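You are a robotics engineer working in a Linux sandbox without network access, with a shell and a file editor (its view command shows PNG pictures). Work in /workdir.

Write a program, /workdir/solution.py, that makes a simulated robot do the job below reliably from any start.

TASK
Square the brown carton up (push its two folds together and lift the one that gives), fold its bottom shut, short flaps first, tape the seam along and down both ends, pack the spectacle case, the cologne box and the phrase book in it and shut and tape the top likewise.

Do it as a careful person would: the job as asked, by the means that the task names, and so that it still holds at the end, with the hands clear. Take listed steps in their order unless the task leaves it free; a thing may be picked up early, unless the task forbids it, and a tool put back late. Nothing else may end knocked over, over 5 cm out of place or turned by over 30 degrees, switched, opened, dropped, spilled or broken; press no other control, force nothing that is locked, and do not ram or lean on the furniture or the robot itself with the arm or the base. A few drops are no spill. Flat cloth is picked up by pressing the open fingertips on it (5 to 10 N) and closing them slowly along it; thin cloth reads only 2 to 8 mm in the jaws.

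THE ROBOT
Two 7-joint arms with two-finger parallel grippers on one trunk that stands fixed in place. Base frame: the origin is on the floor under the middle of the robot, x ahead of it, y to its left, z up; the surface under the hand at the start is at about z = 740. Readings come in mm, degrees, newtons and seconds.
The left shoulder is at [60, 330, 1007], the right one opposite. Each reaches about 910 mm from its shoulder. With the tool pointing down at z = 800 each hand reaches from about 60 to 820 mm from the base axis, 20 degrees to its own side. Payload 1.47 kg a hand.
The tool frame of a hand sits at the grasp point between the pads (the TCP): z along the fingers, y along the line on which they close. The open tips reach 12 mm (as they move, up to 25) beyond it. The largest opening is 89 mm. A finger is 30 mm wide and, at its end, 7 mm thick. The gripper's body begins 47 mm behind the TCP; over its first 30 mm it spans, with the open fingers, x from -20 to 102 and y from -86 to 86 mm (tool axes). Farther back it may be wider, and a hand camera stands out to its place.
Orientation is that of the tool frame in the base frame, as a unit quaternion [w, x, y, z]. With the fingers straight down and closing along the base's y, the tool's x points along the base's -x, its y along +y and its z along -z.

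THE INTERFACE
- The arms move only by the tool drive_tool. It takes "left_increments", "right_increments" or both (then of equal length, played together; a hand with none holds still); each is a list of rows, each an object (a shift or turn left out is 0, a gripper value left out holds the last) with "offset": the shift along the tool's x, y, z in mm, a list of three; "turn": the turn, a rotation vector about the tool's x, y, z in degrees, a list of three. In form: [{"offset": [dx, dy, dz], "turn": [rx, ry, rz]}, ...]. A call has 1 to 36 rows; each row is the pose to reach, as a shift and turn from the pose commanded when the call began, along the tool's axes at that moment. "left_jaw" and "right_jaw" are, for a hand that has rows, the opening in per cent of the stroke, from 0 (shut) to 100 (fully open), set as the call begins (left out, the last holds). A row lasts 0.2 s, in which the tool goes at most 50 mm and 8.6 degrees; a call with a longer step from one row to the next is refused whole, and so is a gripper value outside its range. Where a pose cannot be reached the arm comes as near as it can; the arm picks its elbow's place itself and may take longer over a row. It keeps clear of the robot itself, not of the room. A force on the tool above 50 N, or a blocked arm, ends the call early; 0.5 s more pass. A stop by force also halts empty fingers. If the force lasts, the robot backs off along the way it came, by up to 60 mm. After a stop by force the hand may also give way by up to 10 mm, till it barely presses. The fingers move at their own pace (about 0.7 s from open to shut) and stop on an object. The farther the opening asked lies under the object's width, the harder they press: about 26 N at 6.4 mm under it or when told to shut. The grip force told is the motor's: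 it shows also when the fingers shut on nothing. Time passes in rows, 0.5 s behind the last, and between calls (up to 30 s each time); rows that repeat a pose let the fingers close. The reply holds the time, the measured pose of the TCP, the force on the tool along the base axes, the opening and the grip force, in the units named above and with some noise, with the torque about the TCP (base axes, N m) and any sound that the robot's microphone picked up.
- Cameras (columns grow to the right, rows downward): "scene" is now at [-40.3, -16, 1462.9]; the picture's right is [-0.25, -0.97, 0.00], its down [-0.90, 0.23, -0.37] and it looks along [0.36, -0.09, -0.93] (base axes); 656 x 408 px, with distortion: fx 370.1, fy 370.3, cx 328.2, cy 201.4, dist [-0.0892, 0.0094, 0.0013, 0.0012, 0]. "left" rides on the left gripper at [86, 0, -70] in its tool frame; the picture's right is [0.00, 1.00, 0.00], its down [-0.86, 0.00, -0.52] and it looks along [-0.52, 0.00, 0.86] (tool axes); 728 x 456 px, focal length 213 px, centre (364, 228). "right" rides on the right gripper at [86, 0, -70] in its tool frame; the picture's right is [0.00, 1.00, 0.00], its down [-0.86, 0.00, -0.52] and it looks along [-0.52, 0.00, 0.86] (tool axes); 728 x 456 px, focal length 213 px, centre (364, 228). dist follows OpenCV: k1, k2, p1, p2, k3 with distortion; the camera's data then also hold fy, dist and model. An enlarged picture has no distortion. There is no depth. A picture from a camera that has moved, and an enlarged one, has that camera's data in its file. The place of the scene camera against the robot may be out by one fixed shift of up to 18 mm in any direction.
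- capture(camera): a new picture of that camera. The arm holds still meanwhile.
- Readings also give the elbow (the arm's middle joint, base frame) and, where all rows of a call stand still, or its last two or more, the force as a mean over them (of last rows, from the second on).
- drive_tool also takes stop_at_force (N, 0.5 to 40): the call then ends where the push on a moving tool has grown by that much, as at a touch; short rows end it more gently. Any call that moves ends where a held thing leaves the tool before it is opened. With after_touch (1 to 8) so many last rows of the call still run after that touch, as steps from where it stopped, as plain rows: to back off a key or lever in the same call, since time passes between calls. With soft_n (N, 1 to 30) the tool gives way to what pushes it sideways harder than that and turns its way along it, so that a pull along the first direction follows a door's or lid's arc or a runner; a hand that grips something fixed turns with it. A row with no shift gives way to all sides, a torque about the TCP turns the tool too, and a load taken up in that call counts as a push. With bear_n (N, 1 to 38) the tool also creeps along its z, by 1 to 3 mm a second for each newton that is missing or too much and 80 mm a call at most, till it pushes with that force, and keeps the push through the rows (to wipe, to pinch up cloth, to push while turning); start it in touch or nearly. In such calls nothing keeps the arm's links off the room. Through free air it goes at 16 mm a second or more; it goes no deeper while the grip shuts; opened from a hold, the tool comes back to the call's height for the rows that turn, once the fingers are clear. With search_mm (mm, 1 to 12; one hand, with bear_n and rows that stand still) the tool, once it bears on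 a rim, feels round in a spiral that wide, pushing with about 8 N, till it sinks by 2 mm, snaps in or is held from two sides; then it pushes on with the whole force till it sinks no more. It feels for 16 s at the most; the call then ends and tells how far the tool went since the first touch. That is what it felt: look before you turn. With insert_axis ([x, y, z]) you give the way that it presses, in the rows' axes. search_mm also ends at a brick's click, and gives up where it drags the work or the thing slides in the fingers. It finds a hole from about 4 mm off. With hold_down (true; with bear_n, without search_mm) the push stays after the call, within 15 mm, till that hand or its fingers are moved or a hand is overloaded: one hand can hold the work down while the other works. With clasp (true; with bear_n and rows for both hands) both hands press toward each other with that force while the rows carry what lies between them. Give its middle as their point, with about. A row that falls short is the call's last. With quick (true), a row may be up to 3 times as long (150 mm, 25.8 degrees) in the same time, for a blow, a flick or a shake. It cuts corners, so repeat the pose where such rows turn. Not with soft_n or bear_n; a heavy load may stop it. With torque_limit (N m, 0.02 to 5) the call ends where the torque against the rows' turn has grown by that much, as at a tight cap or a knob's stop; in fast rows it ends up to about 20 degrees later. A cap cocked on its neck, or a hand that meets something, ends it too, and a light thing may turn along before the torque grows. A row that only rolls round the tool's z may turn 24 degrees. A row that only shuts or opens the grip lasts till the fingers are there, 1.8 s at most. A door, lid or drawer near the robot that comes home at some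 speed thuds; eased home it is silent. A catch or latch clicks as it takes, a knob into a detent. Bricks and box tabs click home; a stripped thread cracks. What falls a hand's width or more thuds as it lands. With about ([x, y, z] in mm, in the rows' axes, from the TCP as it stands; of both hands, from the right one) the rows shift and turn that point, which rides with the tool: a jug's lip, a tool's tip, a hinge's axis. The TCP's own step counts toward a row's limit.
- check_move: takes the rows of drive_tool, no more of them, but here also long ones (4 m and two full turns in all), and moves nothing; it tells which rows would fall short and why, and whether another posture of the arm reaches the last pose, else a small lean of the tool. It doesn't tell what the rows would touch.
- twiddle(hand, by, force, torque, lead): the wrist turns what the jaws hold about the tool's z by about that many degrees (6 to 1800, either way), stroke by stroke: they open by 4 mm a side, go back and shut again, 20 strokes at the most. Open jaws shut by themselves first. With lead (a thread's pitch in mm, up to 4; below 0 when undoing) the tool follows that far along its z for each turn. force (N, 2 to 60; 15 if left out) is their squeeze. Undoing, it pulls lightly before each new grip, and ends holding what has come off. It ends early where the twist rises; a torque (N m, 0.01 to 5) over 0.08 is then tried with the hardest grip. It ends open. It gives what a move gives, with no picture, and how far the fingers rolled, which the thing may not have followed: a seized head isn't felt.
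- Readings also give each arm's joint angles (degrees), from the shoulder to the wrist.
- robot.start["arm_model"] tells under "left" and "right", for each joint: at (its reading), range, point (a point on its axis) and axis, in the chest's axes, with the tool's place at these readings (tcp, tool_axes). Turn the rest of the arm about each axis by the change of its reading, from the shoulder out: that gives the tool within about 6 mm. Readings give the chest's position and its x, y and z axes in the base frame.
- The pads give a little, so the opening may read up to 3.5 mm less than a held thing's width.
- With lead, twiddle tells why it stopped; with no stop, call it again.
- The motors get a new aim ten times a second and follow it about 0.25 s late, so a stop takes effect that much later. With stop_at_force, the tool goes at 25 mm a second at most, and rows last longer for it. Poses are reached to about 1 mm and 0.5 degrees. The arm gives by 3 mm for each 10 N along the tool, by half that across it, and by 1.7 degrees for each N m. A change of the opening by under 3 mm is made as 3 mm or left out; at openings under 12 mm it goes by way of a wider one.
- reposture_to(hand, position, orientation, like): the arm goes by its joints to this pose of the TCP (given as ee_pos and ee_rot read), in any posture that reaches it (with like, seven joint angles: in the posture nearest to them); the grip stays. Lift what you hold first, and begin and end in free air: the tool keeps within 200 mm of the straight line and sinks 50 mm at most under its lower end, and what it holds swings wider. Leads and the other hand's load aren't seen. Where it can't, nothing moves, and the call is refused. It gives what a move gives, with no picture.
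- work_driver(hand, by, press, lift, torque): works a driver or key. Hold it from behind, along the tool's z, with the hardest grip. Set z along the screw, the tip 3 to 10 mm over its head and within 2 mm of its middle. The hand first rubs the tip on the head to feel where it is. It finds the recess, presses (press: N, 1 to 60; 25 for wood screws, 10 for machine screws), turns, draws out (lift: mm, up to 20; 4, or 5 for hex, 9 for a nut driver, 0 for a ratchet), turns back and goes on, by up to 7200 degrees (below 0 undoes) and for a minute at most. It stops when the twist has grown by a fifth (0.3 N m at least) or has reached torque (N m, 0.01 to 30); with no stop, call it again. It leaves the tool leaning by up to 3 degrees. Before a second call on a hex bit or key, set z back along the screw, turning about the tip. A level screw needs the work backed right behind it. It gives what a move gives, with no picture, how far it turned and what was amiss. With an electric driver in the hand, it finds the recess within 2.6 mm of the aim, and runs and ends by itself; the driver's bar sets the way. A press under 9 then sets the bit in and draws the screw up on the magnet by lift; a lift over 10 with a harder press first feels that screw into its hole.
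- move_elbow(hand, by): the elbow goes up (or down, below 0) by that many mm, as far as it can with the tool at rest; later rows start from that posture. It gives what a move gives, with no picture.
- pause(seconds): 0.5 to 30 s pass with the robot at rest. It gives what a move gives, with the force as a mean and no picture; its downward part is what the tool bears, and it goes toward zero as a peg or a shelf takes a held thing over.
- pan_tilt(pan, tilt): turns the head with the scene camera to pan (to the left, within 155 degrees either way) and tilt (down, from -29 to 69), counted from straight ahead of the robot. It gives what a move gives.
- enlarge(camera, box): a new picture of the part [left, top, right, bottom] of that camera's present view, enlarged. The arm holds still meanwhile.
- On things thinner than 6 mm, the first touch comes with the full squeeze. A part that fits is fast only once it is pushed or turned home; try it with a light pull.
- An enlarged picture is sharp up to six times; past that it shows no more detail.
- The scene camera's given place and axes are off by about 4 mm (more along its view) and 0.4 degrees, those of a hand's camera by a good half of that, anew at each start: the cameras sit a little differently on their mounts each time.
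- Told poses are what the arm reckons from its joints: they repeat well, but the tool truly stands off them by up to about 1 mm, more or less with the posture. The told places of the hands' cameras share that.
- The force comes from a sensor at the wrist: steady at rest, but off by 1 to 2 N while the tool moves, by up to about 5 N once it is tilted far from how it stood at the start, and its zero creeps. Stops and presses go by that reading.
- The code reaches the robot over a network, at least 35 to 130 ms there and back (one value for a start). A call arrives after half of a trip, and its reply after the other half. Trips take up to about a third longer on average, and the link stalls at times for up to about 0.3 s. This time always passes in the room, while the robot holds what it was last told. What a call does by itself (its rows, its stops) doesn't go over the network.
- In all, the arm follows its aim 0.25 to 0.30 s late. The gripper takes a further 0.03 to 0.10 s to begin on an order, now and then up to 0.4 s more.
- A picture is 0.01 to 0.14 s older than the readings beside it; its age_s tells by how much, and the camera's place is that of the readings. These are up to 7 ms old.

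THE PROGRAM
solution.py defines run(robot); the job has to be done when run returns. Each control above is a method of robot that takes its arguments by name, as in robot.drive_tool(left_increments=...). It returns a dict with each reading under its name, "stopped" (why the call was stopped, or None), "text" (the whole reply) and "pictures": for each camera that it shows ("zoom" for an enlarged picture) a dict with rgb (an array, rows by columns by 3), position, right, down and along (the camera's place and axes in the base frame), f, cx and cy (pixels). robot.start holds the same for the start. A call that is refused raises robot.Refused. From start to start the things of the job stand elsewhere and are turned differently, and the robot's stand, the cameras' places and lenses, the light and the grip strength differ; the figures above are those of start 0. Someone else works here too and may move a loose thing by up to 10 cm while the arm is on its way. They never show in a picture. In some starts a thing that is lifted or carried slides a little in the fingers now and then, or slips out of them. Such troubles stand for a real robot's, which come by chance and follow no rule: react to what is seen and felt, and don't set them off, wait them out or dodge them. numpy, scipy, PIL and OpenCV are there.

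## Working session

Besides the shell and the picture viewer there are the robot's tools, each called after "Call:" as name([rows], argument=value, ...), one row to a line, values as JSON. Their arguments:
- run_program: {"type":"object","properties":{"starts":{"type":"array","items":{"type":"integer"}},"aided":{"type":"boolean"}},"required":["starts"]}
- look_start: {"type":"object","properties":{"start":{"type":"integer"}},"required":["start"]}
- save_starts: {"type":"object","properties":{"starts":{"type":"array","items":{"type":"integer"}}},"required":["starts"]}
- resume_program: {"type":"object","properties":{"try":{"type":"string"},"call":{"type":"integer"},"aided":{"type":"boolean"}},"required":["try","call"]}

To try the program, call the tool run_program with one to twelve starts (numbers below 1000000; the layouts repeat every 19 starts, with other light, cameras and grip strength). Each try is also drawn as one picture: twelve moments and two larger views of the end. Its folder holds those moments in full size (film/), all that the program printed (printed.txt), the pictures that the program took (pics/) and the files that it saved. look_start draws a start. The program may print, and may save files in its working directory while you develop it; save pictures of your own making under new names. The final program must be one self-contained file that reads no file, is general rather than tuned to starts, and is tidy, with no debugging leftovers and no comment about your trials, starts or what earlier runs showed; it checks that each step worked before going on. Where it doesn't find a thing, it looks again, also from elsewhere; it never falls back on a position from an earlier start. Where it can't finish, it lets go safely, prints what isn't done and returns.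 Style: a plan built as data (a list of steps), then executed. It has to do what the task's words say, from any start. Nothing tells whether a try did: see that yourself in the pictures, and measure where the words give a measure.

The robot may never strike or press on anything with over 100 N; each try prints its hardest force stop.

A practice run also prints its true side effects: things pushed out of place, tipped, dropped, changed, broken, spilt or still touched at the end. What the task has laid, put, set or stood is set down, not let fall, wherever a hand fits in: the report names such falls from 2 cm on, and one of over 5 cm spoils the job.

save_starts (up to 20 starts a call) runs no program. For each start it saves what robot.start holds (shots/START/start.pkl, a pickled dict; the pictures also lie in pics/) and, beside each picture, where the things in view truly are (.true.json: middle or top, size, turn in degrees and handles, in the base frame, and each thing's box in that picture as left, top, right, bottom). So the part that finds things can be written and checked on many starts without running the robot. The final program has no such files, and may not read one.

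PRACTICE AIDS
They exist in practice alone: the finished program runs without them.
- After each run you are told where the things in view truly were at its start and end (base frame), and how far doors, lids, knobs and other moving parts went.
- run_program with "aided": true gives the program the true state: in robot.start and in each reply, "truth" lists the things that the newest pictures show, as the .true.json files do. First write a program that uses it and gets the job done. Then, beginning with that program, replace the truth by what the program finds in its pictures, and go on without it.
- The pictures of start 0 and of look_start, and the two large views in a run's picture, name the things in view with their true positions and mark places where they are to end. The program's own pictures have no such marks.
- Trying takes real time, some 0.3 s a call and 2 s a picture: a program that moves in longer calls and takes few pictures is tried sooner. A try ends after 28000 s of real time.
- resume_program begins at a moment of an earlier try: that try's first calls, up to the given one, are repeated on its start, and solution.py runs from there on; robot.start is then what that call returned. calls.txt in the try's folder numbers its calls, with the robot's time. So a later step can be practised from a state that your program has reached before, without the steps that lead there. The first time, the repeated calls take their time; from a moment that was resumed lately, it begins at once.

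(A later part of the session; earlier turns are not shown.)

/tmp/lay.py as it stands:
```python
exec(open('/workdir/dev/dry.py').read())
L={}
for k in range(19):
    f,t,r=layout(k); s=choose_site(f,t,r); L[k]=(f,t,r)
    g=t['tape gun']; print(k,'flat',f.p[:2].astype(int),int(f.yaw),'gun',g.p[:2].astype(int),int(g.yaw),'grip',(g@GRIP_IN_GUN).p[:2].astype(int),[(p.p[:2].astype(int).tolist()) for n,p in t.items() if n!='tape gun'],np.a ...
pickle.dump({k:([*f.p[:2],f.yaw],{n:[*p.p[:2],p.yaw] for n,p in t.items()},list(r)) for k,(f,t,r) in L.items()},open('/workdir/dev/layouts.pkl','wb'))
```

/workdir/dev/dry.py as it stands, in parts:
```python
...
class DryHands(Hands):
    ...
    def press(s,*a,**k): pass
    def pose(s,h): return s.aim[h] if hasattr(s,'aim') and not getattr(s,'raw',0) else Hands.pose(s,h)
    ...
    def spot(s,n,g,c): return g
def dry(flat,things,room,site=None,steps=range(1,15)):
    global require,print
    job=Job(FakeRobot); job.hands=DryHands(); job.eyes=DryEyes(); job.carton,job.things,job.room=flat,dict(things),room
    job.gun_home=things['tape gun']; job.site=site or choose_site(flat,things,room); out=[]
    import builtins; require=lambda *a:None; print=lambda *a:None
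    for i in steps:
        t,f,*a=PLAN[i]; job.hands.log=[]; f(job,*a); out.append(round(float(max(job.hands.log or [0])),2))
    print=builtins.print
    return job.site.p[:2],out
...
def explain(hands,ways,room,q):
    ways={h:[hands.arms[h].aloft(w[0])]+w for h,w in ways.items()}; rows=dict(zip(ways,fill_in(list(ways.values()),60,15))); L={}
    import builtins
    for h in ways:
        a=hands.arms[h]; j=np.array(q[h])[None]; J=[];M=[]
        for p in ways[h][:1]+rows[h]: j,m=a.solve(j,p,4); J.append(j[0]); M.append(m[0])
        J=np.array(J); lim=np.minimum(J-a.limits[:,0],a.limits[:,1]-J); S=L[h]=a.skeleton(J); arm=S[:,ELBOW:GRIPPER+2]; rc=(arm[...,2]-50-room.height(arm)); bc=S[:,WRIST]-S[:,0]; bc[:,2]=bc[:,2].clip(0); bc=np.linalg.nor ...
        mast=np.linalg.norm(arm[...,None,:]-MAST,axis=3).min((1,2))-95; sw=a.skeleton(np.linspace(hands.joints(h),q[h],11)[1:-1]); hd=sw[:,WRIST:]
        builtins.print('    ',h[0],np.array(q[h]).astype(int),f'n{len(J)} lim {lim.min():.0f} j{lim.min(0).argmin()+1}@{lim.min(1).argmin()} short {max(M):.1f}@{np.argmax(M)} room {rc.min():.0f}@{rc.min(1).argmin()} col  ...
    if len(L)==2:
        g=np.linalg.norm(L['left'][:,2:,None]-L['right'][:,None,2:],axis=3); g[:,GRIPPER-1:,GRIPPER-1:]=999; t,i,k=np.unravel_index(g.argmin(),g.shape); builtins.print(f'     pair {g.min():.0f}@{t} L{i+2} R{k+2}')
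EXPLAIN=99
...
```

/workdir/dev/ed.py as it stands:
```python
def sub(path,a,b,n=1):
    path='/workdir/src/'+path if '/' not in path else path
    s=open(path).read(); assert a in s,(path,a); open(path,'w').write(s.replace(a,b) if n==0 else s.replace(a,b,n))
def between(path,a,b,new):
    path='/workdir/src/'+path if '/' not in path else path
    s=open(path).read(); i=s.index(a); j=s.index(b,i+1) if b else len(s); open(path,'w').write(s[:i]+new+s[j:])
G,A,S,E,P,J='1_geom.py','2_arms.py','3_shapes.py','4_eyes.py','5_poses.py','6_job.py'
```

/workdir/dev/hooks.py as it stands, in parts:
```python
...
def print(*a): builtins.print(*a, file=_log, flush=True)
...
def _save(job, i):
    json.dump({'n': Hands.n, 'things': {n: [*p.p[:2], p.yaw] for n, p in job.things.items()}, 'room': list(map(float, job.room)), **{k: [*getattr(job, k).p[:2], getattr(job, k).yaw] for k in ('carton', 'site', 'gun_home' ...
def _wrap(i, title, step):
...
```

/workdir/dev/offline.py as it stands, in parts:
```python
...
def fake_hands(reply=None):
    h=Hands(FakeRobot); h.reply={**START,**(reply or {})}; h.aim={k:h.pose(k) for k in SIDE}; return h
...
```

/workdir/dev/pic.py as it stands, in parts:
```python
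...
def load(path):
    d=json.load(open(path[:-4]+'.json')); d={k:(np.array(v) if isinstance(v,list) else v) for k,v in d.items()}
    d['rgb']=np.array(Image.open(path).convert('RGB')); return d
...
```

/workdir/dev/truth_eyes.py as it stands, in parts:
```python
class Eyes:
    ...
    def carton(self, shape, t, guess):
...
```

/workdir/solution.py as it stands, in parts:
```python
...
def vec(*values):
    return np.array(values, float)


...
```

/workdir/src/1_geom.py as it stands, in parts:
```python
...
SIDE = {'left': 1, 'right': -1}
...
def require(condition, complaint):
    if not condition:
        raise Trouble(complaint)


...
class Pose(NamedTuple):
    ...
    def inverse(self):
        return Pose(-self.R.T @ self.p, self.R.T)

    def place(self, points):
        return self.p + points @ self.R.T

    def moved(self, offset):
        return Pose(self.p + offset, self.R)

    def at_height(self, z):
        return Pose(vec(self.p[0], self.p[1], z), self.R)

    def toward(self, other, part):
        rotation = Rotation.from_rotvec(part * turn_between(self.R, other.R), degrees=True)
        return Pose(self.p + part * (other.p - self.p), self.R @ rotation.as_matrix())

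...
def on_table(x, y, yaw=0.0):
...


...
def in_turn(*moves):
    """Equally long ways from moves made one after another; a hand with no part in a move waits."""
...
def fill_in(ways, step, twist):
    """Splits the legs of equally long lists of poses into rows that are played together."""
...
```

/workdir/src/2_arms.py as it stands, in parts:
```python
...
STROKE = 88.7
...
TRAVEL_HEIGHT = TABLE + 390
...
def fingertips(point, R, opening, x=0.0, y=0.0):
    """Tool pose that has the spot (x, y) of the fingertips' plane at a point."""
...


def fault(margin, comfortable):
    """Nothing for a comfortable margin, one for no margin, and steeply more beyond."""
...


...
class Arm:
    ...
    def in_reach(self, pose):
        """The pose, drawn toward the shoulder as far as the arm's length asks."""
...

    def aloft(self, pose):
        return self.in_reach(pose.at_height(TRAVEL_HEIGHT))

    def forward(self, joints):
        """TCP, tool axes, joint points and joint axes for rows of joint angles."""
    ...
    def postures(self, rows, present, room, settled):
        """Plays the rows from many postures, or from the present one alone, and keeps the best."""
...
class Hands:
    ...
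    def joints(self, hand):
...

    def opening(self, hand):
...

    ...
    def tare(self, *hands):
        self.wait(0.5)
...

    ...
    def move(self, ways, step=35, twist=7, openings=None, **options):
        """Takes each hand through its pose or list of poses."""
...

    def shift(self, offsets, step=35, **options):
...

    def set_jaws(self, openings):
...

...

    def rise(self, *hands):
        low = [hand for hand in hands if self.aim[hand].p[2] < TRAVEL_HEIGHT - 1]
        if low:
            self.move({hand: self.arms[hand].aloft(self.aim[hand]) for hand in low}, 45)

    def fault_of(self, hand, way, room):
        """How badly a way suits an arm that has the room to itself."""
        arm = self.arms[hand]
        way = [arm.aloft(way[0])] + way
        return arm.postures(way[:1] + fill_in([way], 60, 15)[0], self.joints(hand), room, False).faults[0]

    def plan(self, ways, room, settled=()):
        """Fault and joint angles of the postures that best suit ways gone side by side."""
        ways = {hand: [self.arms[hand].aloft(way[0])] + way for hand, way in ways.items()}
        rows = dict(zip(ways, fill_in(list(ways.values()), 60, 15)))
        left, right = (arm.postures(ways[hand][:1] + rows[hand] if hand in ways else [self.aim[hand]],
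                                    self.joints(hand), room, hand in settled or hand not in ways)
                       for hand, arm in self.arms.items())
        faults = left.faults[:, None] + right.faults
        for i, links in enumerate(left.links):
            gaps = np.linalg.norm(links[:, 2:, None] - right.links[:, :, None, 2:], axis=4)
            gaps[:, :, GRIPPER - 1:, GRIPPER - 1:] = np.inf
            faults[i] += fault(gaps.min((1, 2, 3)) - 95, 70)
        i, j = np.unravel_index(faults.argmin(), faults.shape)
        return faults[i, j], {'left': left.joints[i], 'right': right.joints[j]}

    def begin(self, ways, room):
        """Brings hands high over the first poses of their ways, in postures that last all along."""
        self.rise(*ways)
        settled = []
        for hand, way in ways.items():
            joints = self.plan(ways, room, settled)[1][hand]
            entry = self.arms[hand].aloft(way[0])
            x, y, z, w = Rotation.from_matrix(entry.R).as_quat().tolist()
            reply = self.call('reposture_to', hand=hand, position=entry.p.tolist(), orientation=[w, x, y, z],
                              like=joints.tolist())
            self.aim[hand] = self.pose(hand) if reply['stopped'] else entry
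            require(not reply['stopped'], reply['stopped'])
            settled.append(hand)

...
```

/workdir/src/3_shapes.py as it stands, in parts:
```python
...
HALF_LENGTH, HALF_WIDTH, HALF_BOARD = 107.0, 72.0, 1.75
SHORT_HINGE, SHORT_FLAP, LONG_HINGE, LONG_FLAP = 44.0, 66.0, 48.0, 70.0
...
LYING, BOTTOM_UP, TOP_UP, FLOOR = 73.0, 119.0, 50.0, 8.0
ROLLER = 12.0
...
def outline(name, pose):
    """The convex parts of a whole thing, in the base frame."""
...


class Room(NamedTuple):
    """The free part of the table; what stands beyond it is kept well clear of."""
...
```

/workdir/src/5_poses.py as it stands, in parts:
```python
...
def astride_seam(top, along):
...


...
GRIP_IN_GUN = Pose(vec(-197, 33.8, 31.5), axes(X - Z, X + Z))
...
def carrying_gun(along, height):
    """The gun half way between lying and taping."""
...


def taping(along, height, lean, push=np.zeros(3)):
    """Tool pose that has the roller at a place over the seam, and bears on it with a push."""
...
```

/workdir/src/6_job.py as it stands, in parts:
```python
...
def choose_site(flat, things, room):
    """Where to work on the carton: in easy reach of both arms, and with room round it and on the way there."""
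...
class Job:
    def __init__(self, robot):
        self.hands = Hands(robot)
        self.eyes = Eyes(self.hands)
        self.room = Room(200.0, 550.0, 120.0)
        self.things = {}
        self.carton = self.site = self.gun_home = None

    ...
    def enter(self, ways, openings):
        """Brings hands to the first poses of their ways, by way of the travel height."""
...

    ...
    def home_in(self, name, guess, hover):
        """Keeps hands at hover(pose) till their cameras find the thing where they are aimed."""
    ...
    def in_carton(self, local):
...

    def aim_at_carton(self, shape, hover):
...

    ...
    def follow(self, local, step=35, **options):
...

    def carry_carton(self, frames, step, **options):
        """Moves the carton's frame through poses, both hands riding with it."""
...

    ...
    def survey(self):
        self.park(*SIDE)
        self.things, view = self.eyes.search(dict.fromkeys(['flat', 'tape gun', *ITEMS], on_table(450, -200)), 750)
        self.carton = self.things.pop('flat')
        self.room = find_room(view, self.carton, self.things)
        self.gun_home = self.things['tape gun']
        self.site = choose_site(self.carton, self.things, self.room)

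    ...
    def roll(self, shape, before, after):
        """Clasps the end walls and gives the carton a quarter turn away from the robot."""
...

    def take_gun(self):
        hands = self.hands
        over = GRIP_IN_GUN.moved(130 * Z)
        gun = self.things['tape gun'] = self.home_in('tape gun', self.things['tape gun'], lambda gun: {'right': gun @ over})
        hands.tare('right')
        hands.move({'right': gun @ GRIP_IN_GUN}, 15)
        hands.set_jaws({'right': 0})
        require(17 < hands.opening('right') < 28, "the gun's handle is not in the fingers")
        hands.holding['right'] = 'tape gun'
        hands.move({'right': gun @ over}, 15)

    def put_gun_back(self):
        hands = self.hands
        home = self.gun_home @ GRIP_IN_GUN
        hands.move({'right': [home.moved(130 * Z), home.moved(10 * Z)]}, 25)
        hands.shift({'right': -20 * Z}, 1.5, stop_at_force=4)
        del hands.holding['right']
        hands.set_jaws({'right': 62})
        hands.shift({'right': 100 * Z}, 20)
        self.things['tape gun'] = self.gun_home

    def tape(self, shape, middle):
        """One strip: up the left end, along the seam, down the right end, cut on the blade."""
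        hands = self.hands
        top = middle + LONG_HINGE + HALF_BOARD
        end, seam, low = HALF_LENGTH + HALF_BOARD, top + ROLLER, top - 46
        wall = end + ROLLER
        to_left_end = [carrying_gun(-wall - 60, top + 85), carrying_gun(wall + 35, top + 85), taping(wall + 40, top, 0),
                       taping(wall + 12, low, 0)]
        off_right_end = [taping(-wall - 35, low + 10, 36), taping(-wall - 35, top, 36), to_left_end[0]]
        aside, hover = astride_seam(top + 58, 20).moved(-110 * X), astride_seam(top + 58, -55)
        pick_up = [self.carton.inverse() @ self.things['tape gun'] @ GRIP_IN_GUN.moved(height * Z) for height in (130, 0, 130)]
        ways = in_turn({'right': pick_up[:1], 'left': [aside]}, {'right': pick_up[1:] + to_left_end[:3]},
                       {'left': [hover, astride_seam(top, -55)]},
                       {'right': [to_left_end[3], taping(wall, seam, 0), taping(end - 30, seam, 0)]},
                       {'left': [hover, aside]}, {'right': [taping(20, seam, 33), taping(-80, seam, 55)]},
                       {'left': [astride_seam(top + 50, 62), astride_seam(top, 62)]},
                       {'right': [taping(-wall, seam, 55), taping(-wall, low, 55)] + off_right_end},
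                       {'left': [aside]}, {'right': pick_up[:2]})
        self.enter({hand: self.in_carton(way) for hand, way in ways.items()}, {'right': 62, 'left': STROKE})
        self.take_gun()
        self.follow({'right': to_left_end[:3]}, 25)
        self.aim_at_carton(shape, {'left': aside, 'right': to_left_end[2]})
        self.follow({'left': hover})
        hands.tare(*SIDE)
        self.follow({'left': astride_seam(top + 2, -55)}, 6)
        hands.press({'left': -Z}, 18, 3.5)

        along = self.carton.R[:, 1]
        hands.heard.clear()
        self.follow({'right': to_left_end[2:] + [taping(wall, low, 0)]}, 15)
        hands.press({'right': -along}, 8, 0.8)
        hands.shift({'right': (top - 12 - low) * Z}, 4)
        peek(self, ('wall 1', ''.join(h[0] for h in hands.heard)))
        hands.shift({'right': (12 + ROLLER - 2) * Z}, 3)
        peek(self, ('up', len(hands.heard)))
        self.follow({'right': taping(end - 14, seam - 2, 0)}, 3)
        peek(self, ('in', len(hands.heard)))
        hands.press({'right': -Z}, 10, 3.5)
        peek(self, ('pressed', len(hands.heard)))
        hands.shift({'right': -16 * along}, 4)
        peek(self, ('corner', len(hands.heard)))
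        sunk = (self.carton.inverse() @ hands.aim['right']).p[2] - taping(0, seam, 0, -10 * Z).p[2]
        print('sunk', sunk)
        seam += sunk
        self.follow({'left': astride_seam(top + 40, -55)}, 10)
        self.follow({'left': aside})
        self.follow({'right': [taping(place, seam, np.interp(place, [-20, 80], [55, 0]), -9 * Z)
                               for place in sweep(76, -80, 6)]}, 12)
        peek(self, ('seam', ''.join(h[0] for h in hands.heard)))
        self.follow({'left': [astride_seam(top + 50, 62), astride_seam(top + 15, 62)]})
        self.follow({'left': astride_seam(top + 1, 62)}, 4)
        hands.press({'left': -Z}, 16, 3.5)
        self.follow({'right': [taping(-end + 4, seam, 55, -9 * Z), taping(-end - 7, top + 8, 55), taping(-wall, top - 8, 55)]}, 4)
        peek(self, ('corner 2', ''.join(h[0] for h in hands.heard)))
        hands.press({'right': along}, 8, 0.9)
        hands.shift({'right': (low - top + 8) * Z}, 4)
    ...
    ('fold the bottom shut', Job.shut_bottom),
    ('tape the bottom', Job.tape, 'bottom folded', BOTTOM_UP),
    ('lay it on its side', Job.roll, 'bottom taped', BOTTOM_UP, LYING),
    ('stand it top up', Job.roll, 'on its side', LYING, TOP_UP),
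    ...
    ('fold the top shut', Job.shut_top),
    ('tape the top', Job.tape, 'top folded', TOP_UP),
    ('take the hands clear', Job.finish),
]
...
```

View /tmp/s.png

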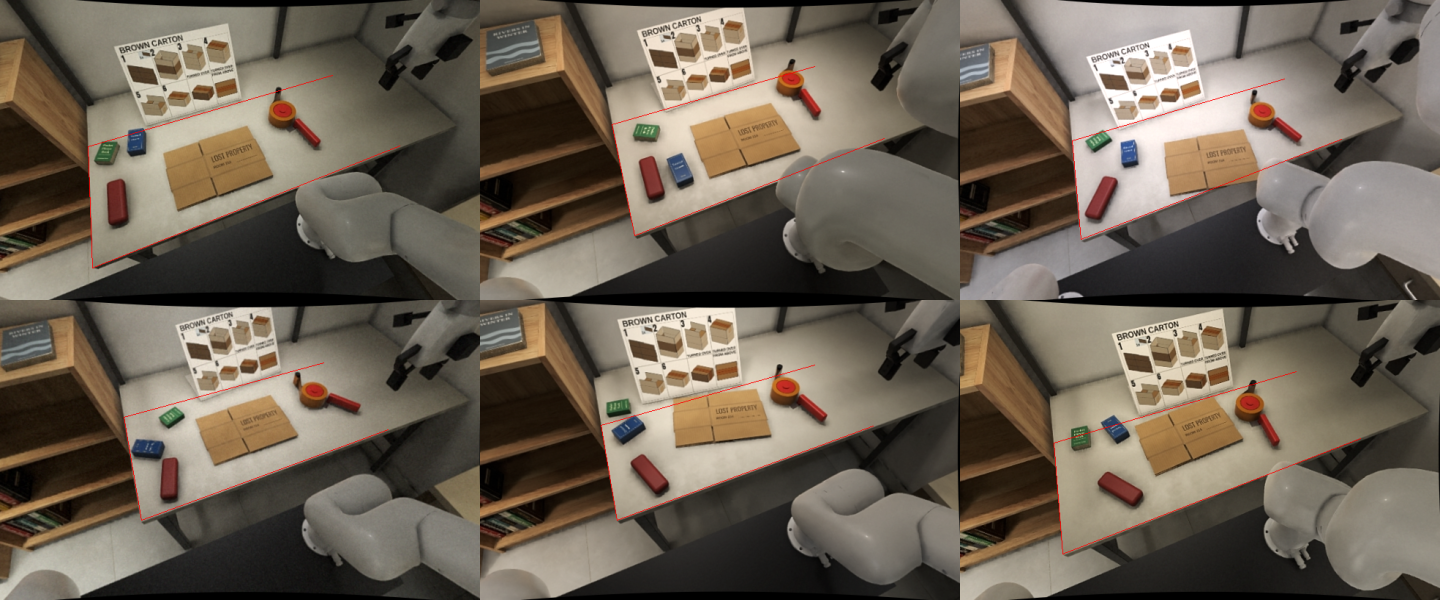

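```bash
cd /workdir && cat > dev/do <<'E'
#!/bin/bash
# run a python edit script from stdin with ed.py loaded
cd /workdir/dev && python3 -c "from ed import *
import sys; exec(sys.stdin.read())"
E
chmod +x dev/do; dev/do <<'E'
sub(A,'''    def aloft(self, pose):
        return self.in_reach(pose.at_height(TRAVEL_HEIGHT))

''','')
sub(A,'''    def rise(self, *hands):
        low = [hand for hand in hands if self.aim[hand].p[2] < TRAVEL_HEIGHT - 1]
        if low:
            self.move({hand: self.arms[hand].aloft(self.aim[hand]) for hand in low}, 45)
''','''    def aloft(self, hand, pose):
        """The pose at a height where neither the hand nor its load can swing into anything."""
        return self.arms[hand].in_reach(pose.at_height(TRAVEL_HEIGHT + (80 if hand in self.holding else 0)))

    def rise(self, *hands):
        ways = {hand: self.aloft(hand, self.aim[hand]) for hand in hands}
        ways = {hand: pose for hand, pose in ways.items() if pose.p[2] > self.aim[hand].p[2] + 1}
        if ways:
            self.move(ways, 45)
''')
sub(A,'''        arm = self.arms[hand]
        way = [arm.aloft(way[0])] + way
        return arm.postures(way[:1] + fill_in([way], 60, 15)[0], self.joints(hand), room, False).faults[0]''','''        way = [self.aloft(hand, way[0])] + way
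        return self.arms[hand].postures(way[:1] + fill_in([way], 60, 15)[0], self.joints(hand), room, False).faults[0]''')
sub(A,"[self.arms[hand].aloft(way[0])] + way for","[self.aloft(hand, way[0])] + way for")
sub(A,"entry = self.arms[hand].aloft(way[0])","entry = self.aloft(hand, way[0])")

between(J,"    def take_gun(self):","        along = self.carton.R[:, 1]\n        hands.heard.clear()",'''    def take_gun(self):
        hands = self.hands
        over = GRIP_IN_GUN.moved(130 * Z)
        self.enter({'right': [self.things['tape gun'] @ pose for pose in (over, GRIP_IN_GUN)]}, {'right': 62})
        gun = self.things['tape gun'] = self.home_in('tape gun', self.things['tape gun'], lambda gun: {'right': gun @ over})
        hands.tare('right')
        hands.move({'right': gun @ GRIP_IN_GUN}, 15)
        hands.set_jaws({'right': 0})
        require(17 < hands.opening('right') < 28, "the gun's handle is not in the fingers")
        hands.holding['right'] = 'tape gun'
        hands.move({'right': gun @ over}, 15)

    def put_gun_back(self):
        hands = self.hands
        home = self.things['tape gun'] @ GRIP_IN_GUN
        hands.begin({'right': [home.moved(130 * Z), home]}, self.room)
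        hands.move({'right': [home.moved(130 * Z), home.moved(10 * Z)]}, 25)
        hands.shift({'right': -20 * Z}, 1.5, stop_at_force=4)
        del hands.holding['right']
        hands.set_jaws({'right': 62})
        hands.shift({'right': 100 * Z}, 20)

    def tape(self, shape, middle):
        """One strip: up the left end, along the seam, down the right end, cut on the blade."""
        hands = self.hands
        top = middle + LONG_HINGE + HALF_BOARD
        end, seam, low = HALF_LENGTH + HALF_BOARD, top + ROLLER, top - 46
        wall = end + ROLLER
        to_left_end = [carrying_gun(-wall - 60, top + 85), carrying_gun(wall + 35, top + 85), taping(wall + 40, top, 0),
                       taping(wall + 12, low, 0)]
        off_right_end = [taping(-wall - 20, low + 10, 36), taping(-wall - 20, top, 30), to_left_end[0]]
        aside, hover = astride_seam(top + 58, 20).moved(-110 * X), astride_seam(top + 58, -55)
        ways = in_turn({'right': to_left_end[:3], 'left': [aside] * 3}, {'left': [hover, astride_seam(top, -55)]},
                       {'right': [to_left_end[3], taping(wall, seam, 0), taping(end - 30, seam, 0)]},
                       {'left': [hover, aside]}, {'right': [taping(20, seam, 33), taping(-80, seam, 55)]},
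                       {'left': [astride_seam(top + 50, 62), astride_seam(top, 62)]},
                       {'right': [taping(-wall, seam, 55), taping(-wall, low, 55)] + off_right_end})
        self.enter({hand: self.in_carton(way) for hand, way in ways.items()}, {'left': STROKE})
        self.follow({'right': to_left_end[1:3]}, 25)
        self.aim_at_carton(shape, {'left': aside, 'right': to_left_end[2]})
        self.follow({'left': hover})
        hands.tare(*SIDE)
        self.follow({'left': astride_seam(top + 2, -55)}, 6)
        hands.press({'left': -Z}, 18, 3.5)

''')
sub(J,'''        self.follow({'left': aside})
        self.put_gun_back()
''','''        self.follow({'left': aside})
''')
sub(J,'''    ('tape the bottom', Job.tape, 'bottom folded', BOTTOM_UP),
''','''    ('take the tape gun', Job.take_gun),
    ('tape the bottom', Job.tape, 'bottom folded', BOTTOM_UP),
    ('put the tape gun back', Job.put_gun_back),
''')
sub(J,'''    ('tape the top', Job.tape, 'top folded', TOP_UP),
''','''    ('take the tape gun', Job.take_gun),
    ('tape the top', Job.tape, 'top folded', TOP_UP),
    ('put the tape gun back', Job.put_gun_back),
''')
sub(J,"        self.gun_home = self.things['tape gun']\n","")
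sub(J,"self.carton = self.site = self.gun_home = None","self.carton = self.site = None")
E
sed -i "s/job.gun_home=things\['tape gun'\]; //; s/steps=range(1,15)/steps=range(1,len(PLAN))/; s/hands.arms\[h\].aloft(w\[0\])/hands.aloft(h,w[0])/" dev/dry.py
sed -i "s/('carton', 'site', 'gun_home')/('carton', 'site')/g" dev/hooks.py
cat >> dev/dry.py <<'E'
def saved(k):
    f,t,r=pickle.load(open('/workdir/dev/layouts.pkl','rb'))[k]; return on_table(*f),{n:on_table(*p) for n,p in t.items()},Room(*r)
E
cat > /tmp/t.py <<'E'
exec(open('/workdir/dev/dry.py').read())
f,t,r=saved(0)
for x in (350,380,400,420):
  for y in (-170,-210,-250,-290):
    s=on_table(x,y); t0=time.time(); print(dry(s,t,r,s,[3,4,5,6,7,8,9,10,14,15,16,17]),'%.0f s'%(time.time()-t0),flush=True)
E
python3 /tmp/t.py
```

```text
   fault 127.67
     r [-138   80  135  139  -66   69   26] n8 lim 21 j4@4 short 0.0@3 room 9@7 col 104@4 mast 429 swing 132 0.0
(array([ 350., -170.]), [1.19, 0.22, 0.79, 0.24, 3.86, 1.13, 1.27, 0.24, 0.35, 127.67, 1.42, 30.05]) 9 s
(array([ 350., -210.]), [0.79, 0.15, 0.76, 0.26, 3.85, 0.76, 0.92, 0.09, 0.32, 8.31, 0.25, 30.01]) 8 s
(array([ 350., -250.]), [0.39, 0.16, 7.96, 5.91, 6.33, 0.51, 0.56, 0.1, 0.28, 8.32, 0.24, 30.0]) 9 s
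(array([ 350., -290.]), [0.18, 0.16, 2.21, 5.83, 3.92, 0.22, 0.4, 0.07, 0.27, 8.32, 0.24, 30.0]) 9 s
(array([ 380., -170.]), [0.9, 0.15, 0.76, 0.26, 3.86, 0.88, 1.25, 0.09, 0.31, 8.31, 0.26, 30.01]) 10 s
(array([ 380., -210.]), [0.51, 0.15, 0.76, 0.26, 3.85, 0.47, 0.64, 0.1, 0.3, 8.32, 0.23, 30.0]) 9 s
(array([ 380., -250.]), [0.27, 0.14, 1.58, 1.71, 3.84, 0.25, 0.76, 0.06, 0.23, 8.32, 0.25, 30.0]) 9 s
(array([ 380., -290.]), [0.17, 0.16, 3.86, 0.58, 3.85, 0.17, 0.37, 0.08, 0.26, 8.32, 0.24, 30.0]) 10 s
(array([ 400., -170.]), [0.62, 0.16, 0.76, 0.93, 3.87, 0.53, 0.73, 0.09, 0.29, 8.32, 0.25, 30.01]) 9 s
(array([ 400., -210.]), [0.38, 0.16, 0.76, 0.28, 3.85, 0.35, 0.52, 0.1, 0.29, 8.32, 0.21, 30.0]) 9 s
(array([ 400., -250.]), [0.22, 0.15, 0.76, 0.24, 3.86, 0.21, 0.73, 0.06, 0.23, 8.32, 0.25, 30.0]) 9 s
(array([ 400., -290.]), [0.16, 0.16, 1.98, 0.73, 3.84, 0.14, 0.35, 0.07, 0.24, 8.32, 0.25, 30.01]) 9 s
(array([ 420., -170.]), [0.41, 0.16, 0.77, 94.11, 3.86, 0.35, 0.55, 0.09, 0.27, 8.32, 0.25, 30.01]) 9 s
(array([ 420., -210.]), [0.3, 0.16, 0.76, 0.92, 3.88, 0.26, 0.44, 0.11, 0.28, 8.32, 0.22, 30.0]) 9 s
(array([ 420., -250.]), [0.25, 0.15, 1.16, 1.13, 3.84, 0.21, 0.39, 0.07, 0.23, 8.32, 0.25, 30.0]) 10 s
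(array([ 420., -290.]), [0.16, 0.16, 1.17, 13.01, 3.94, 0.17, 0.36, 0.08, 0.25, 8.33, 0.26, 30.01]) 10 s
```

```bash
cd /workdir && dev/do <<'E'
sub(A,"        self.rise(*ways)\n        settled = []","        self.rise(*SIDE)\n        settled = []")
E
cat > /tmp/t.py <<'E'
exec(open('/workdir/dev/dry.py').read())
f,t,r=saved(0); EXPLAIN=0.5
for x,y in ((380,-210),(380,-250),(420,-170),(350,-250)):
    s=on_table(x,y); t0=time.time(); print(dry(s,t,r,s,[4,5,6,7,14,15,16,17]),'%.0f s'%(time.time()-t0),flush=True)
E
python3 /tmp/t.py
```

```text
   fault 0.62
     r [ 28 -69 -44 140 -55  55  19] n8 lim 23 j4@4 short 0.0@4 room 9@7 col 114@4 mast 392 swing 149 0.0
   fault 0.60
     r [ 31 -63 -37 127 -47  63  16] n10 lim 23 j4@5 short 0.0@5 room 9@9 col 112@5 mast 386 swing 232 0.0
   fault 0.62
     r [ 28 -69 -44 140 -55  55  19] n8 lim 23 j4@4 short 0.0@4 room 9@7 col 114@4 mast 392 swing 117 0.0
   fault 0.59
     r [ 31 -63 -37 127 -47  63  16] n10 lim 23 j4@5 short 0.0@5 room 9@9 col 112@5 mast 386 swing 232 0.0
(array([ 380., -210.]), [0.13, 0.62, 0.23, 0.6, 0.35, 0.62, 0.25, 0.59]) 7 s
   fault 0.62
     r [ 28 -69 -44 140 -55  55  19] n8 lim 23 j4@4 short 0.0@4 room 9@7 col 114@4 mast 392 swing 144 0.0
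   fault 0.59
     r [ 33 -64 -38 127 -48  64  17] n10 lim 23 j4@6 short 0.0@5 room 9@9 col 113@6 mast 395 swing 227 0.0
   fault 0.62
     r [ 28 -69 -44 140 -55  55  19] n8 lim 23 j4@4 short 0.0@4 room 9@7 col 114@4 mast 392 swing 112 0.0
   fault 0.59
     r [ 31 -63 -37 127 -47  63  16] n10 lim 23 j4@5 short 0.0@5 room 9@9 col 112@5 mast 386 swing 227 0.0
(array([ 380., -250.]), [0.14, 0.62, 0.23, 0.59, 0.29, 0.62, 0.26, 0.59]) 7 s
   fault 0.63
     r [ 28 -69 -44 140 -55  55  19] n8 lim 23 j4@4 short 0.0@4 room 9@7 col 114@4 mast 392 swing 154 0.0
   fault 94.11
     r [108 -54 -43  89 -44 126  49] n42 lim 0 j1@11 short 183.1@15 room 157@34 col 346@41 mast 329 swing 226 0.0
     l [ 25 -23  34 137 -13   6  30] n42 lim 33 j4@25 short 0.0@32 room 143@16 col 161@29 mast 90 swing 143 0.0
     pair 100@15 L16 R6
   fault 0.60
     r [ 33 -64 -38 127 -48  64  17] n10 lim 23 j4@6 short 0.0@5 room 9@9 col 113@6 mast 395 swing 216 0.0
   fault 0.63
     r [ 27 -68 -44 140 -54  54  18] n8 lim 23 j4@3 short 0.0@4 room 9@7 col 113@3 mast 388 swing 137 0.0
   fault 0.60
     r [ 31 -63 -37 127 -47  63  16] n10 lim 23 j4@5 short 0.0@5 room 9@9 col 112@5 mast 386 swing 237 0.0
(array([ 420., -170.]), [0.14, 0.63, 94.11, 0.6, 0.31, 0.63, 0.27, 0.6]) 7 s
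   fault 0.62
     r [ 28 -69 -44 140 -55  55  19] n8 lim 23 j4@4 short 0.0@4 room 9@7 col 114@4 mast 392 swing 140 0.0
   fault 0.59
     r [ 31 -63 -37 127 -47  63  16] n10 lim 23 j4@5 short 0.0@5 room 9@9 col 112@5 mast 386 swing 227 0.0
   fault 0.61
     r [ 28 -69 -44 140 -55  55  19] n8 lim 23 j4@4 short 0.0@4 room 9@7 col 114@4 mast 392 swing 113 0.0
   fault 0.60
     r [ 31 -63 -37 127 -47  63  16] n10 lim 23 j4@5 short 0.0@5 room 9@9 col 112@5 mast 386 swing 227 0.0
(array([ 350., -250.]), [0.14, 0.62, 0.23, 0.59, 0.31, 0.61, 0.24, 0.6]) 7 s
```

```bash
cd /workdir && dev/do <<'E'
between(J,"def choose_site","class Job",'''def choose_site(things, room, needs, leeway):
    """Where to work: in easy reach of both arms, and with the other things off the rectangles needs(site)."""
    others = np.vstack([np.linspace(part, np.roll(part, shift, 0), 5).reshape(-1, 3)
                        for name, pose in things.items() for part in outline(name, pose) for shift in (2, 4)])

    def site_fault(site):
        x, y, _ = site.p
        clear = min(np.max(np.abs(pose.inverse().place(others))[:, :2] - half, 1).min() for pose, half in needs(site))
        off = np.abs(site.p[:2] - EASIEST) / leeway
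        return (fault(clear, 45) + fault(room.back - x - 118, 45) + fault(x - room.front - 55, 45)
                + np.sum(off ** 4 + 0.02 * off ** 2))

    return min((on_table(x, y) for x in range(330, 441, 10) for y in range(-400, -79, 10)), key=site_fault)


''')
sub(J,"# ------------------------------------------------------------------ the steps\n","# ------------------------------------------------------------------ the steps\n\nEASIEST = vec(378, -245)\n\n")
sub(J,"        self.site = choose_site(self.carton, self.things, self.room)\n","        self.site = choose_site(self.things, self.room, lambda site: [(site, (118, 135))], (40, 65))\n")
sub(J,'''        hands = self.hands
        rest = {hand: fingertips(vec(0, 130''','''        hands = self.hands
        goal = choose_site(self.things, self.room, lambda site: [(site, (40, 215))] + [
            (self.carton.toward(site, part), (118, 175)) for part in (0.25, 0.5, 0.75, 1)], (70, 150))
        rest = {hand: fingertips(vec(0, 130''')
sub(J,"self.carton.inverse() @ self.site @ pose] for hand, pose in rest.items()}","self.carton.inverse() @ goal @ pose] for hand, pose in rest.items()}")
sub(J,"self.carry_carton([self.site], 8)","self.carry_carton([goal], 8)")
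E
sed -i "s/job.site=site or choose_site(flat,things,room)/job.site=site or choose_site(things,room,lambda site: [(site, (118, 135))], (40, 65))/" dev/dry.py
sed -i "s/s=choose_site(f,t,r)/s=choose_site(t,r,lambda site: [(site, (118, 135))], (40, 65))/" /tmp/lay.py; cp /tmp/lay.py dev/lay.py; python3 dev/lay.py | sed 's/\[\[.*\]\]//'
cat > /tmp/t.py <<'E'
exec(open('/workdir/dev/dry.py').read())
EXPLAIN=1.2
for k in map(int,sys.argv[1:]):
    f,t,r=saved(k); print(k,dry(f,t,r),flush=True)
E
python3 /tmp/t.py 0 1 2 3 4 5 6 7 8 9 > /tmp/a.txt & python3 /tmp/t.py 10 11 12 13 14 15 16 17 18 > /tmp/b.txt; wait; cat /tmp/a.txt /tmp/b.txt
```

```text
0 flat [ 471 -217] 12 gun [ 587 -637] -13 grip [ 404 -557]  [204 662 226] site [ 380. -250.]
1 flat [ 390 -110] 0 gun [ 612 -470] 9 grip [ 412 -471]  [216 458 340] site [ 340. -220.]
2 flat [ 455 -318] -2 gun [ 723 -682] -5 grip [ 530 -631]  [269 733 127] site [ 380. -260.]
3 flat [ 364 -226] -12 gun [ 594 -550] 15 grip [ 395 -569]  [268 690 282] site [ 380. -250.]
4 flat [ 455 -321] 13 gun [ 626 -558] 34 grip [ 444 -640]  [206 682 123] site [ 380. -270.]
5 flat [ 463 -231] -12 gun [ 557 -599] 10 grip [ 358 -601]  [211 666 228] site [ 380. -250.]
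6 flat [ 524 -270] 1 gun [ 680 -587] 36 grip [ 501 -675]  [311 784 190] site [ 390. -250.]
7 flat [ 440 -253] 28 gun [ 657 -645] 1 grip [ 459 -615]  [206 655 170] site [ 380. -250.]
8 flat [ 393 -203] 9 gun [ 550 -507] 18 grip [ 353 -538]  [207 608 228] site [ 380. -250.]
9 flat [ 427 -226] 15 gun [ 688 -528] 9 grip [ 488 -525]  [316 777 240] site [ 400. -250.]
10 flat [ 471 -159] 13 gun [ 648 -621] -13 grip [ 465 -541]  [249 677 269] site [ 380. -250.]
11 flat [ 559 -252] -13 gun [ 674 -584] 7 grip [ 475 -577]  [313 714 178] site [ 390. -250.]
12 flat [ 472 -174] -19 gun [ 679 -441] 34 grip [ 497 -523]  [250 750 278] site [ 370. -240.]
13 flat [ 517 -198] 3 gun [ 623 -531] -6 grip [ 431 -477]  [262 711 261] site [ 380. -240.]
14 flat [ 496 -297] -9 gun [ 616 -597] 2 grip [ 418 -570]  [253 714 187] site [ 380. -250.]
15 flat [ 567 -297] 10 gun [ 806 -538] 27 grip [ 616 -601]  [318 740 233] site [ 400. -250.]
16 flat [ 466 -242] -12 gun [ 620 -443] 59 grip [ 491 -595]  [205 660 233] site [ 380. -250.]
17 flat [ 503 -195] -19 gun [ 691 -616] -13 grip [ 507 -537]  [320 748 275] site [ 400. -250.]
18 flat [ 349 -232] 9 gun [ 663 -602] 10 grip [ 463 -606]  [208 513 223] site [ 370. -250.]
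   fault 1.44
     r [ 119   43 -165  141   45   48  -54] n8 lim 5 j3@4 short 0.0@4 room 9@7 col 109@3 mast 96 swing 139 0.0
   fault 1.76
     r [ 136   25 -159   98    9  105  -22] n42 lim 15 j3@1 short 2.6@39 room 204@34 col 306@4 mast 124 swing 219 0.0
     l [ -2 -23  68 124  -8   9  35] n42 lim 45 j4@30 short 0.0@32 room 143@16 col 220@30 mast 60 swing 127 0.0
     pair 120@14 L11 R3
0 (array([ 380., -250.]), [0.12, 0.15, 0.38, 0.16, 1.44, 1.76, 0.59, 0.25, 0.76, 0.06, 0.06, 0.06, 0.1, 0.25, 0.61, 0.25, 0.59, 0.13])
   fault 2.39
     l [ 92 -68 -32 155 -68  43 -10] n17 lim 13 j4@5 short 0.0@3 room 50@6 col 59@5 mast 178 swing 159 0.0
     r [ -58  -31    7  141 -121  -89    8] n17 lim 1 j6@15 short 0.0@10 room 27@16 col 21@6 mast 152 swing 178 0.0
     pair 339@10 L16 R2
   fault 26.93
     l [ -24   29   67   67  -27   99 -154] n23 lim 20 j7@0 short 0.0@1 room -76@8 col 335@8 mast 239 swing 70 0.0
   fault 24.80
     l [-123  -34  103   66   33  101  146] n26 lim 28 j7@0 short 0.0@22 room -74@8 col 307@8 mast 58 swing 202 0.0
1 (array([ 340., -220.]), [0.13, 0.2, 2.39, 0.23, 0.67, 0.27, 0.65, 0.78, 1.07, 0.09, 0.07, 26.93, 24.8, 0.35, 0.64, 0.42, 0.82, 0.13])
   fault 13.76
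     l [  79   13  -55   97 -110  -64   89] n106 lim 0 j5@42 short 21.0@42 room 77@23 col 257@33 mast -3 swing 92 0.0
     r [ 49 -30 -35 111 -17  93  16] n106 lim 32 j4@30 short 0.0@65 room 105@105 col 158@30 mast 312 swing 150 0.0
     pair 121@30 L16 R12
2 (array([ 380., -260.]), [0.12, 0.15, 0.3, 0.15, 0.61, 0.29, 0.57, 0.28, 0.75, 0.11, 0.06, 0.04, 0.09, 13.76, 0.8, 0.3, 0.57, 0.13])
   fault 1.61
     l [  6  17   9  68  -2  94 -50] n27 lim 23 j7@23 short 3.0@23 room 42@8 col 364@5 mast 176 swing 79 0.0
3 (array([ 380., -250.]), [0.13, 0.16, 0.9, 0.15, 0.6, 0.28, 0.57, 0.23, 0.76, 0.06, 0.06, 0.04, 1.61, 0.31, 0.57, 0.24, 0.57, 0.13])
4 (array([ 380., -270.]), [0.14, 0.15, 0.25, 0.16, 0.61, 0.26, 0.58, 0.19, 0.58, 0.07, 0.06, 0.03, 0.09, 0.27, 0.55, 0.24, 0.57, 0.14])
5 (array([ 380., -250.]), [0.11, 0.17, 0.4, 0.16, 0.6, 0.23, 0.57, 0.23, 0.76, 0.06, 0.05, 0.03, 0.1, 0.25, 0.57, 0.25, 0.57, 0.13])
6 (array([ 390., -250.]), [0.13, 0.16, 0.38, 0.16, 0.59, 0.3, 0.59, 0.22, 0.75, 0.06, 0.05, 0.03, 0.09, 0.25, 0.56, 0.27, 0.57, 0.13])
7 (array([ 380., -250.]), [0.13, 0.15, 0.33, 0.16, 0.79, 0.23, 0.57, 0.28, 0.76, 0.06, 0.06, 0.06, 0.1, 0.27, 0.57, 0.23, 0.56, 0.13])
   fault 1.43
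     l [ 97 -67 -42 150 -74  42 -13] n17 lim 16 j5@6 short 0.0@10 room 50@6 col 94@4 mast 211 swing 163 0.0
     r [ 57 -99 -42 153 -37  61 -69] n17 lim 6 j4@5 short 0.0@3 room 50@6 col 15@6 mast 376 swing 122 0.0
     pair 373@11 L12 R16
8 (array([ 380., -250.]), [0.1, 0.15, 1.43, 0.16, 0.62, 0.28, 0.59, 0.23, 0.76, 0.06, 0.07, 0.05, 0.09, 0.25, 0.59, 0.25, 0.59, 0.13])
9 (array([ 400., -250.]), [0.11, 0.15, 0.45, 0.16, 0.59, 0.29, 0.57, 0.2, 0.73, 0.06, 0.05, 0.04, 0.08, 0.25, 0.57, 0.25, 0.57, 0.07])
   fault 1.68
     l [24 17 -4 67  1 94 95] n25 lim 21 j7@24 short 3.1@21 room 42@8 col 390@8 mast 182 swing 85 0.0
10 (array([ 380., -250.]), [0.11, 0.15, 0.56, 0.16, 0.59, 0.27, 0.57, 0.26, 0.76, 0.06, 0.05, 0.05, 1.68, 0.31, 0.6, 0.23, 0.58, 0.13])
   fault 42.63
     l [-112  -40   94   64   42  106   80] n25 lim 0 j4@23 short 81.7@24 room 42@8 col 446@15 mast 123 swing 203 0.0
11 (array([ 390., -250.]), [0.13, 0.17, 0.38, 0.16, 0.59, 0.28, 0.56, 0.21, 0.75, 0.06, 0.05, 0.02, 42.63, 0.38, 0.88, 0.28, 0.57, 0.13])
   fault 2.31
     l [-85  64 141 151 -71  40 -10] n17 lim 14 j5@6 short 0.0@11 room 50@6 col 89@5 mast 203 swing 130 0.0
     r [  50 -100  -40  155  -30   63  -74] n17 lim 4 j4@5 short 0.0@3 room 50@6 col 2@6 mast 350 swing 123 0.0
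     pair 373@15 L12 R16
12 (array([ 370., -240.]), [0.12, 0.21, 2.31, 0.15, 0.59, 0.24, 0.57, 0.34, 0.81, 0.18, 0.06, 0.03, 0.09, 0.3, 0.55, 0.24, 0.58, 0.13])
   fault 1.43
     r [ 136   26 -159   99    9  105  -21] n42 lim 16 j3@1 short 1.9@39 room 204@34 col 306@4 mast 125 swing 220 0.0
     l [  3 -22  62 126 -15   9  39] n42 lim 44 j4@30 short 0.0@32 room 143@16 col 214@30 mast 58 swing 146 0.0
     pair 120@12 L16 R3
13 (array([ 380., -240.]), [0.12, 0.15, 0.61, 0.16, 0.72, 1.43, 0.62, 0.3, 0.62, 0.06, 0.05, 0.03, 0.2, 0.32, 0.65, 0.23, 0.62, 0.07])
14 (array([ 380., -250.]), [0.12, 0.17, 0.42, 0.16, 0.77, 0.81, 0.57, 0.24, 0.76, 0.06, 0.05, 0.03, 0.1, 0.25, 0.58, 0.25, 0.58, 0.13])
15 (array([ 400., -250.]), [0.15, 0.15, 0.3, 0.15, 0.59, 0.25, 0.59, 0.22, 0.73, 0.06, 0.06, 0.04, 0.07, 0.26, 0.56, 0.25, 0.57, 0.13])
16 (array([ 380., -250.]), [0.12, 0.15, 1.09, 0.15, 0.6, 0.29, 0.59, 0.25, 0.76, 0.06, 0.06, 0.04, 0.08, 0.25, 0.57, 0.28, 0.57, 0.13])
   fault 19.68
     l [-117  -42   91   65   44  107   40] n26 lim 0 j4@25 short 35.9@25 room 42@8 col 410@5 mast 114 swing 202 0.0
17 (array([ 400., -250.]), [0.11, 0.17, 0.41, 0.16, 0.58, 0.29, 0.58, 0.21, 0.73, 0.06, 0.07, 0.05, 19.68, 0.38, 0.64, 0.27, 0.58, 0.13])
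   fault 75.39
     r [  -4   62  117   61  -75  125 -159] n26 lim 2 j7@9 short 0.0@7 room -116@8 col 143@25 mast 382 swing 151 0.0
18 (array([ 370., -250.]), [0.1, 0.15, 0.55, 0.16, 0.75, 0.38, 0.57, 0.31, 1.05, 0.08, 0.06, 0.06, 75.39, 0.29, 0.56, 0.28, 0.57, 0.13])
```

```bash
cd /workdir && cat > /tmp/t.py <<'E'
exec(open('/workdir/dev/dry.py').read())
h=fake_hands(); print(h.arms['left'].limits.T)
EXPLAIN=0.5
f,t,r=saved(0)
print(dry(f,t,r,on_table(380,-250),range(1,9)))
print(dry(f,t,r,on_table(380,-205),[3,8,9]))
f,t,r=saved(2); EXPLAIN=0
print(dry(f,t,r,on_table(380,-260),[10,11,12,13,14]))
E
python3 /tmp/t.py; grep -h "like\|refus" runs/04[13]*/log.txt | head -30
```

```text
[[-175. -116. -175.   -3. -175.  -95. -175.]
 [ 175.  118.  175.  181.  175.  178.  175.]]
   fault 1.44
     r [ 119   43 -165  141   45   48  -54] n8 lim 5 j3@4 short 0.0@4 room 9@7 col 109@3 mast 96 swing 139 0.0
   fault 1.76
     r [ 136   25 -159   98    9  105  -22] n42 lim 15 j3@1 short 2.6@39 room 204@34 col 306@4 mast 124 swing 219 0.0
     l [ -2 -23  68 124  -8   9  35] n42 lim 45 j4@30 short 0.0@32 room 143@16 col 220@30 mast 60 swing 127 0.0
     pair 120@14 L11 R3
   fault 0.59
     r [ 33 -64 -38 127 -48  64  17] n10 lim 23 j4@6 short 0.0@5 room 9@9 col 113@6 mast 395 swing 220 0.0
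(array([ 380., -250.]), [0.12, 0.15, 0.38, 0.16, 1.44, 1.76, 0.59, 0.25])
   fault 0.52
     l [ 23 -23  23 139  -7   5 -39] n17 lim 23 j4@9 short 0.0@9 room 50@6 col 112@9 mast 74 swing 140 0.0
     r [ 74 -86 -59 122 -33  67 -96] n17 lim 11 j4@9 short 0.0@10 room 50@6 col 49@9 mast 400 swing 157 0.0
     pair 373@10 L12 R16
   fault 0.51
     l [-53  64 128 139 -91  55   2] n16 lim 24 j2@15 short 0.0@8 room 50@15 col 143@5 mast 218 swing 76 0.0
     r [ 47 -95 -46 148 -28  64 -84] n16 lim 11 j4@7 short 0.0@8 room 50@15 col 51@7 mast 397 swing 107 0.0
     pair 373@13 L12 R16
   fault 0.68
     l [-53  64 128 139 -91  55   2] n17 lim 21 j5@6 short 0.0@9 room 27@16 col 143@4 mast 218 swing 133 0.0
     r [ 47 -95 -46 148 -28  64 -84] n17 lim 11 j4@8 short 0.0@9 room 27@16 col 51@8 mast 394 swing 111 0.0
     pair 373@8 L12 R16
(array([ 380., -205.]), [0.52, 0.51, 0.68])
   fault 0.12
     l [ 56  26  -2  67  25  59 -45] n22 lim 70 j4@0 short 0.0@1 room 120@21 col 354@21 mast 174 swing 163 0.0
     r [ 89 -59 -65  99 -22  90 -62] n22 lim 44 j2@21 short 0.0@1 room 120@21 col 274@5 mast 503 swing 159 0.0
     pair 162@5 L12 R16
   fault 0.07
     l [-33 -39 -10 123  -6  95 -42] n2 lim 58 j4@0 short 0.0@1 room 404@0 col 278@0 mast 163 swing 162 0.0
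   fault 0.07
     r [115  -3 -60  92  -3  89  54] n23 lim 39 j4@22 short 0.0@12 room 57@7 col 190@22 mast 117 swing 168 0.0
   fault 0.04
     r [ 70 -12 -25 102  -5  89  41] n23 lim 38 j4@22 short 0.0@22 room 48@8 col 188@22 mast 204 swing 154 0.0
   fault 0.08
     r [ 52  19 -29  67   9  95 -37] n23 lim 37 j4@22 short 0.0@22 room 42@8 col 183@22 mast 233 swing 159 0.0
   fault 0.27
     l [ 39   4   2 103  58  47 -82] n106 lim 33 j7@39 short 0.0@41 room 77@29 col 224@43 mast 144 swing 152 0.0
     r [ 39 -11 -43  98  -7  89   0] n106 lim 30 j7@105 short 0.0@77 room 105@105 col 223@30 mast 275 swing 150 0.0
     pair 121@30 L16 R12
(array([ 380., -260.]), [0.12, 0.07, 0.04, 0.08, 0.27])
   52 r q [  21  -69  -35  152   11   52 -113] like [ 51 -95 -45 150 -33  60 -76] merit -0
```

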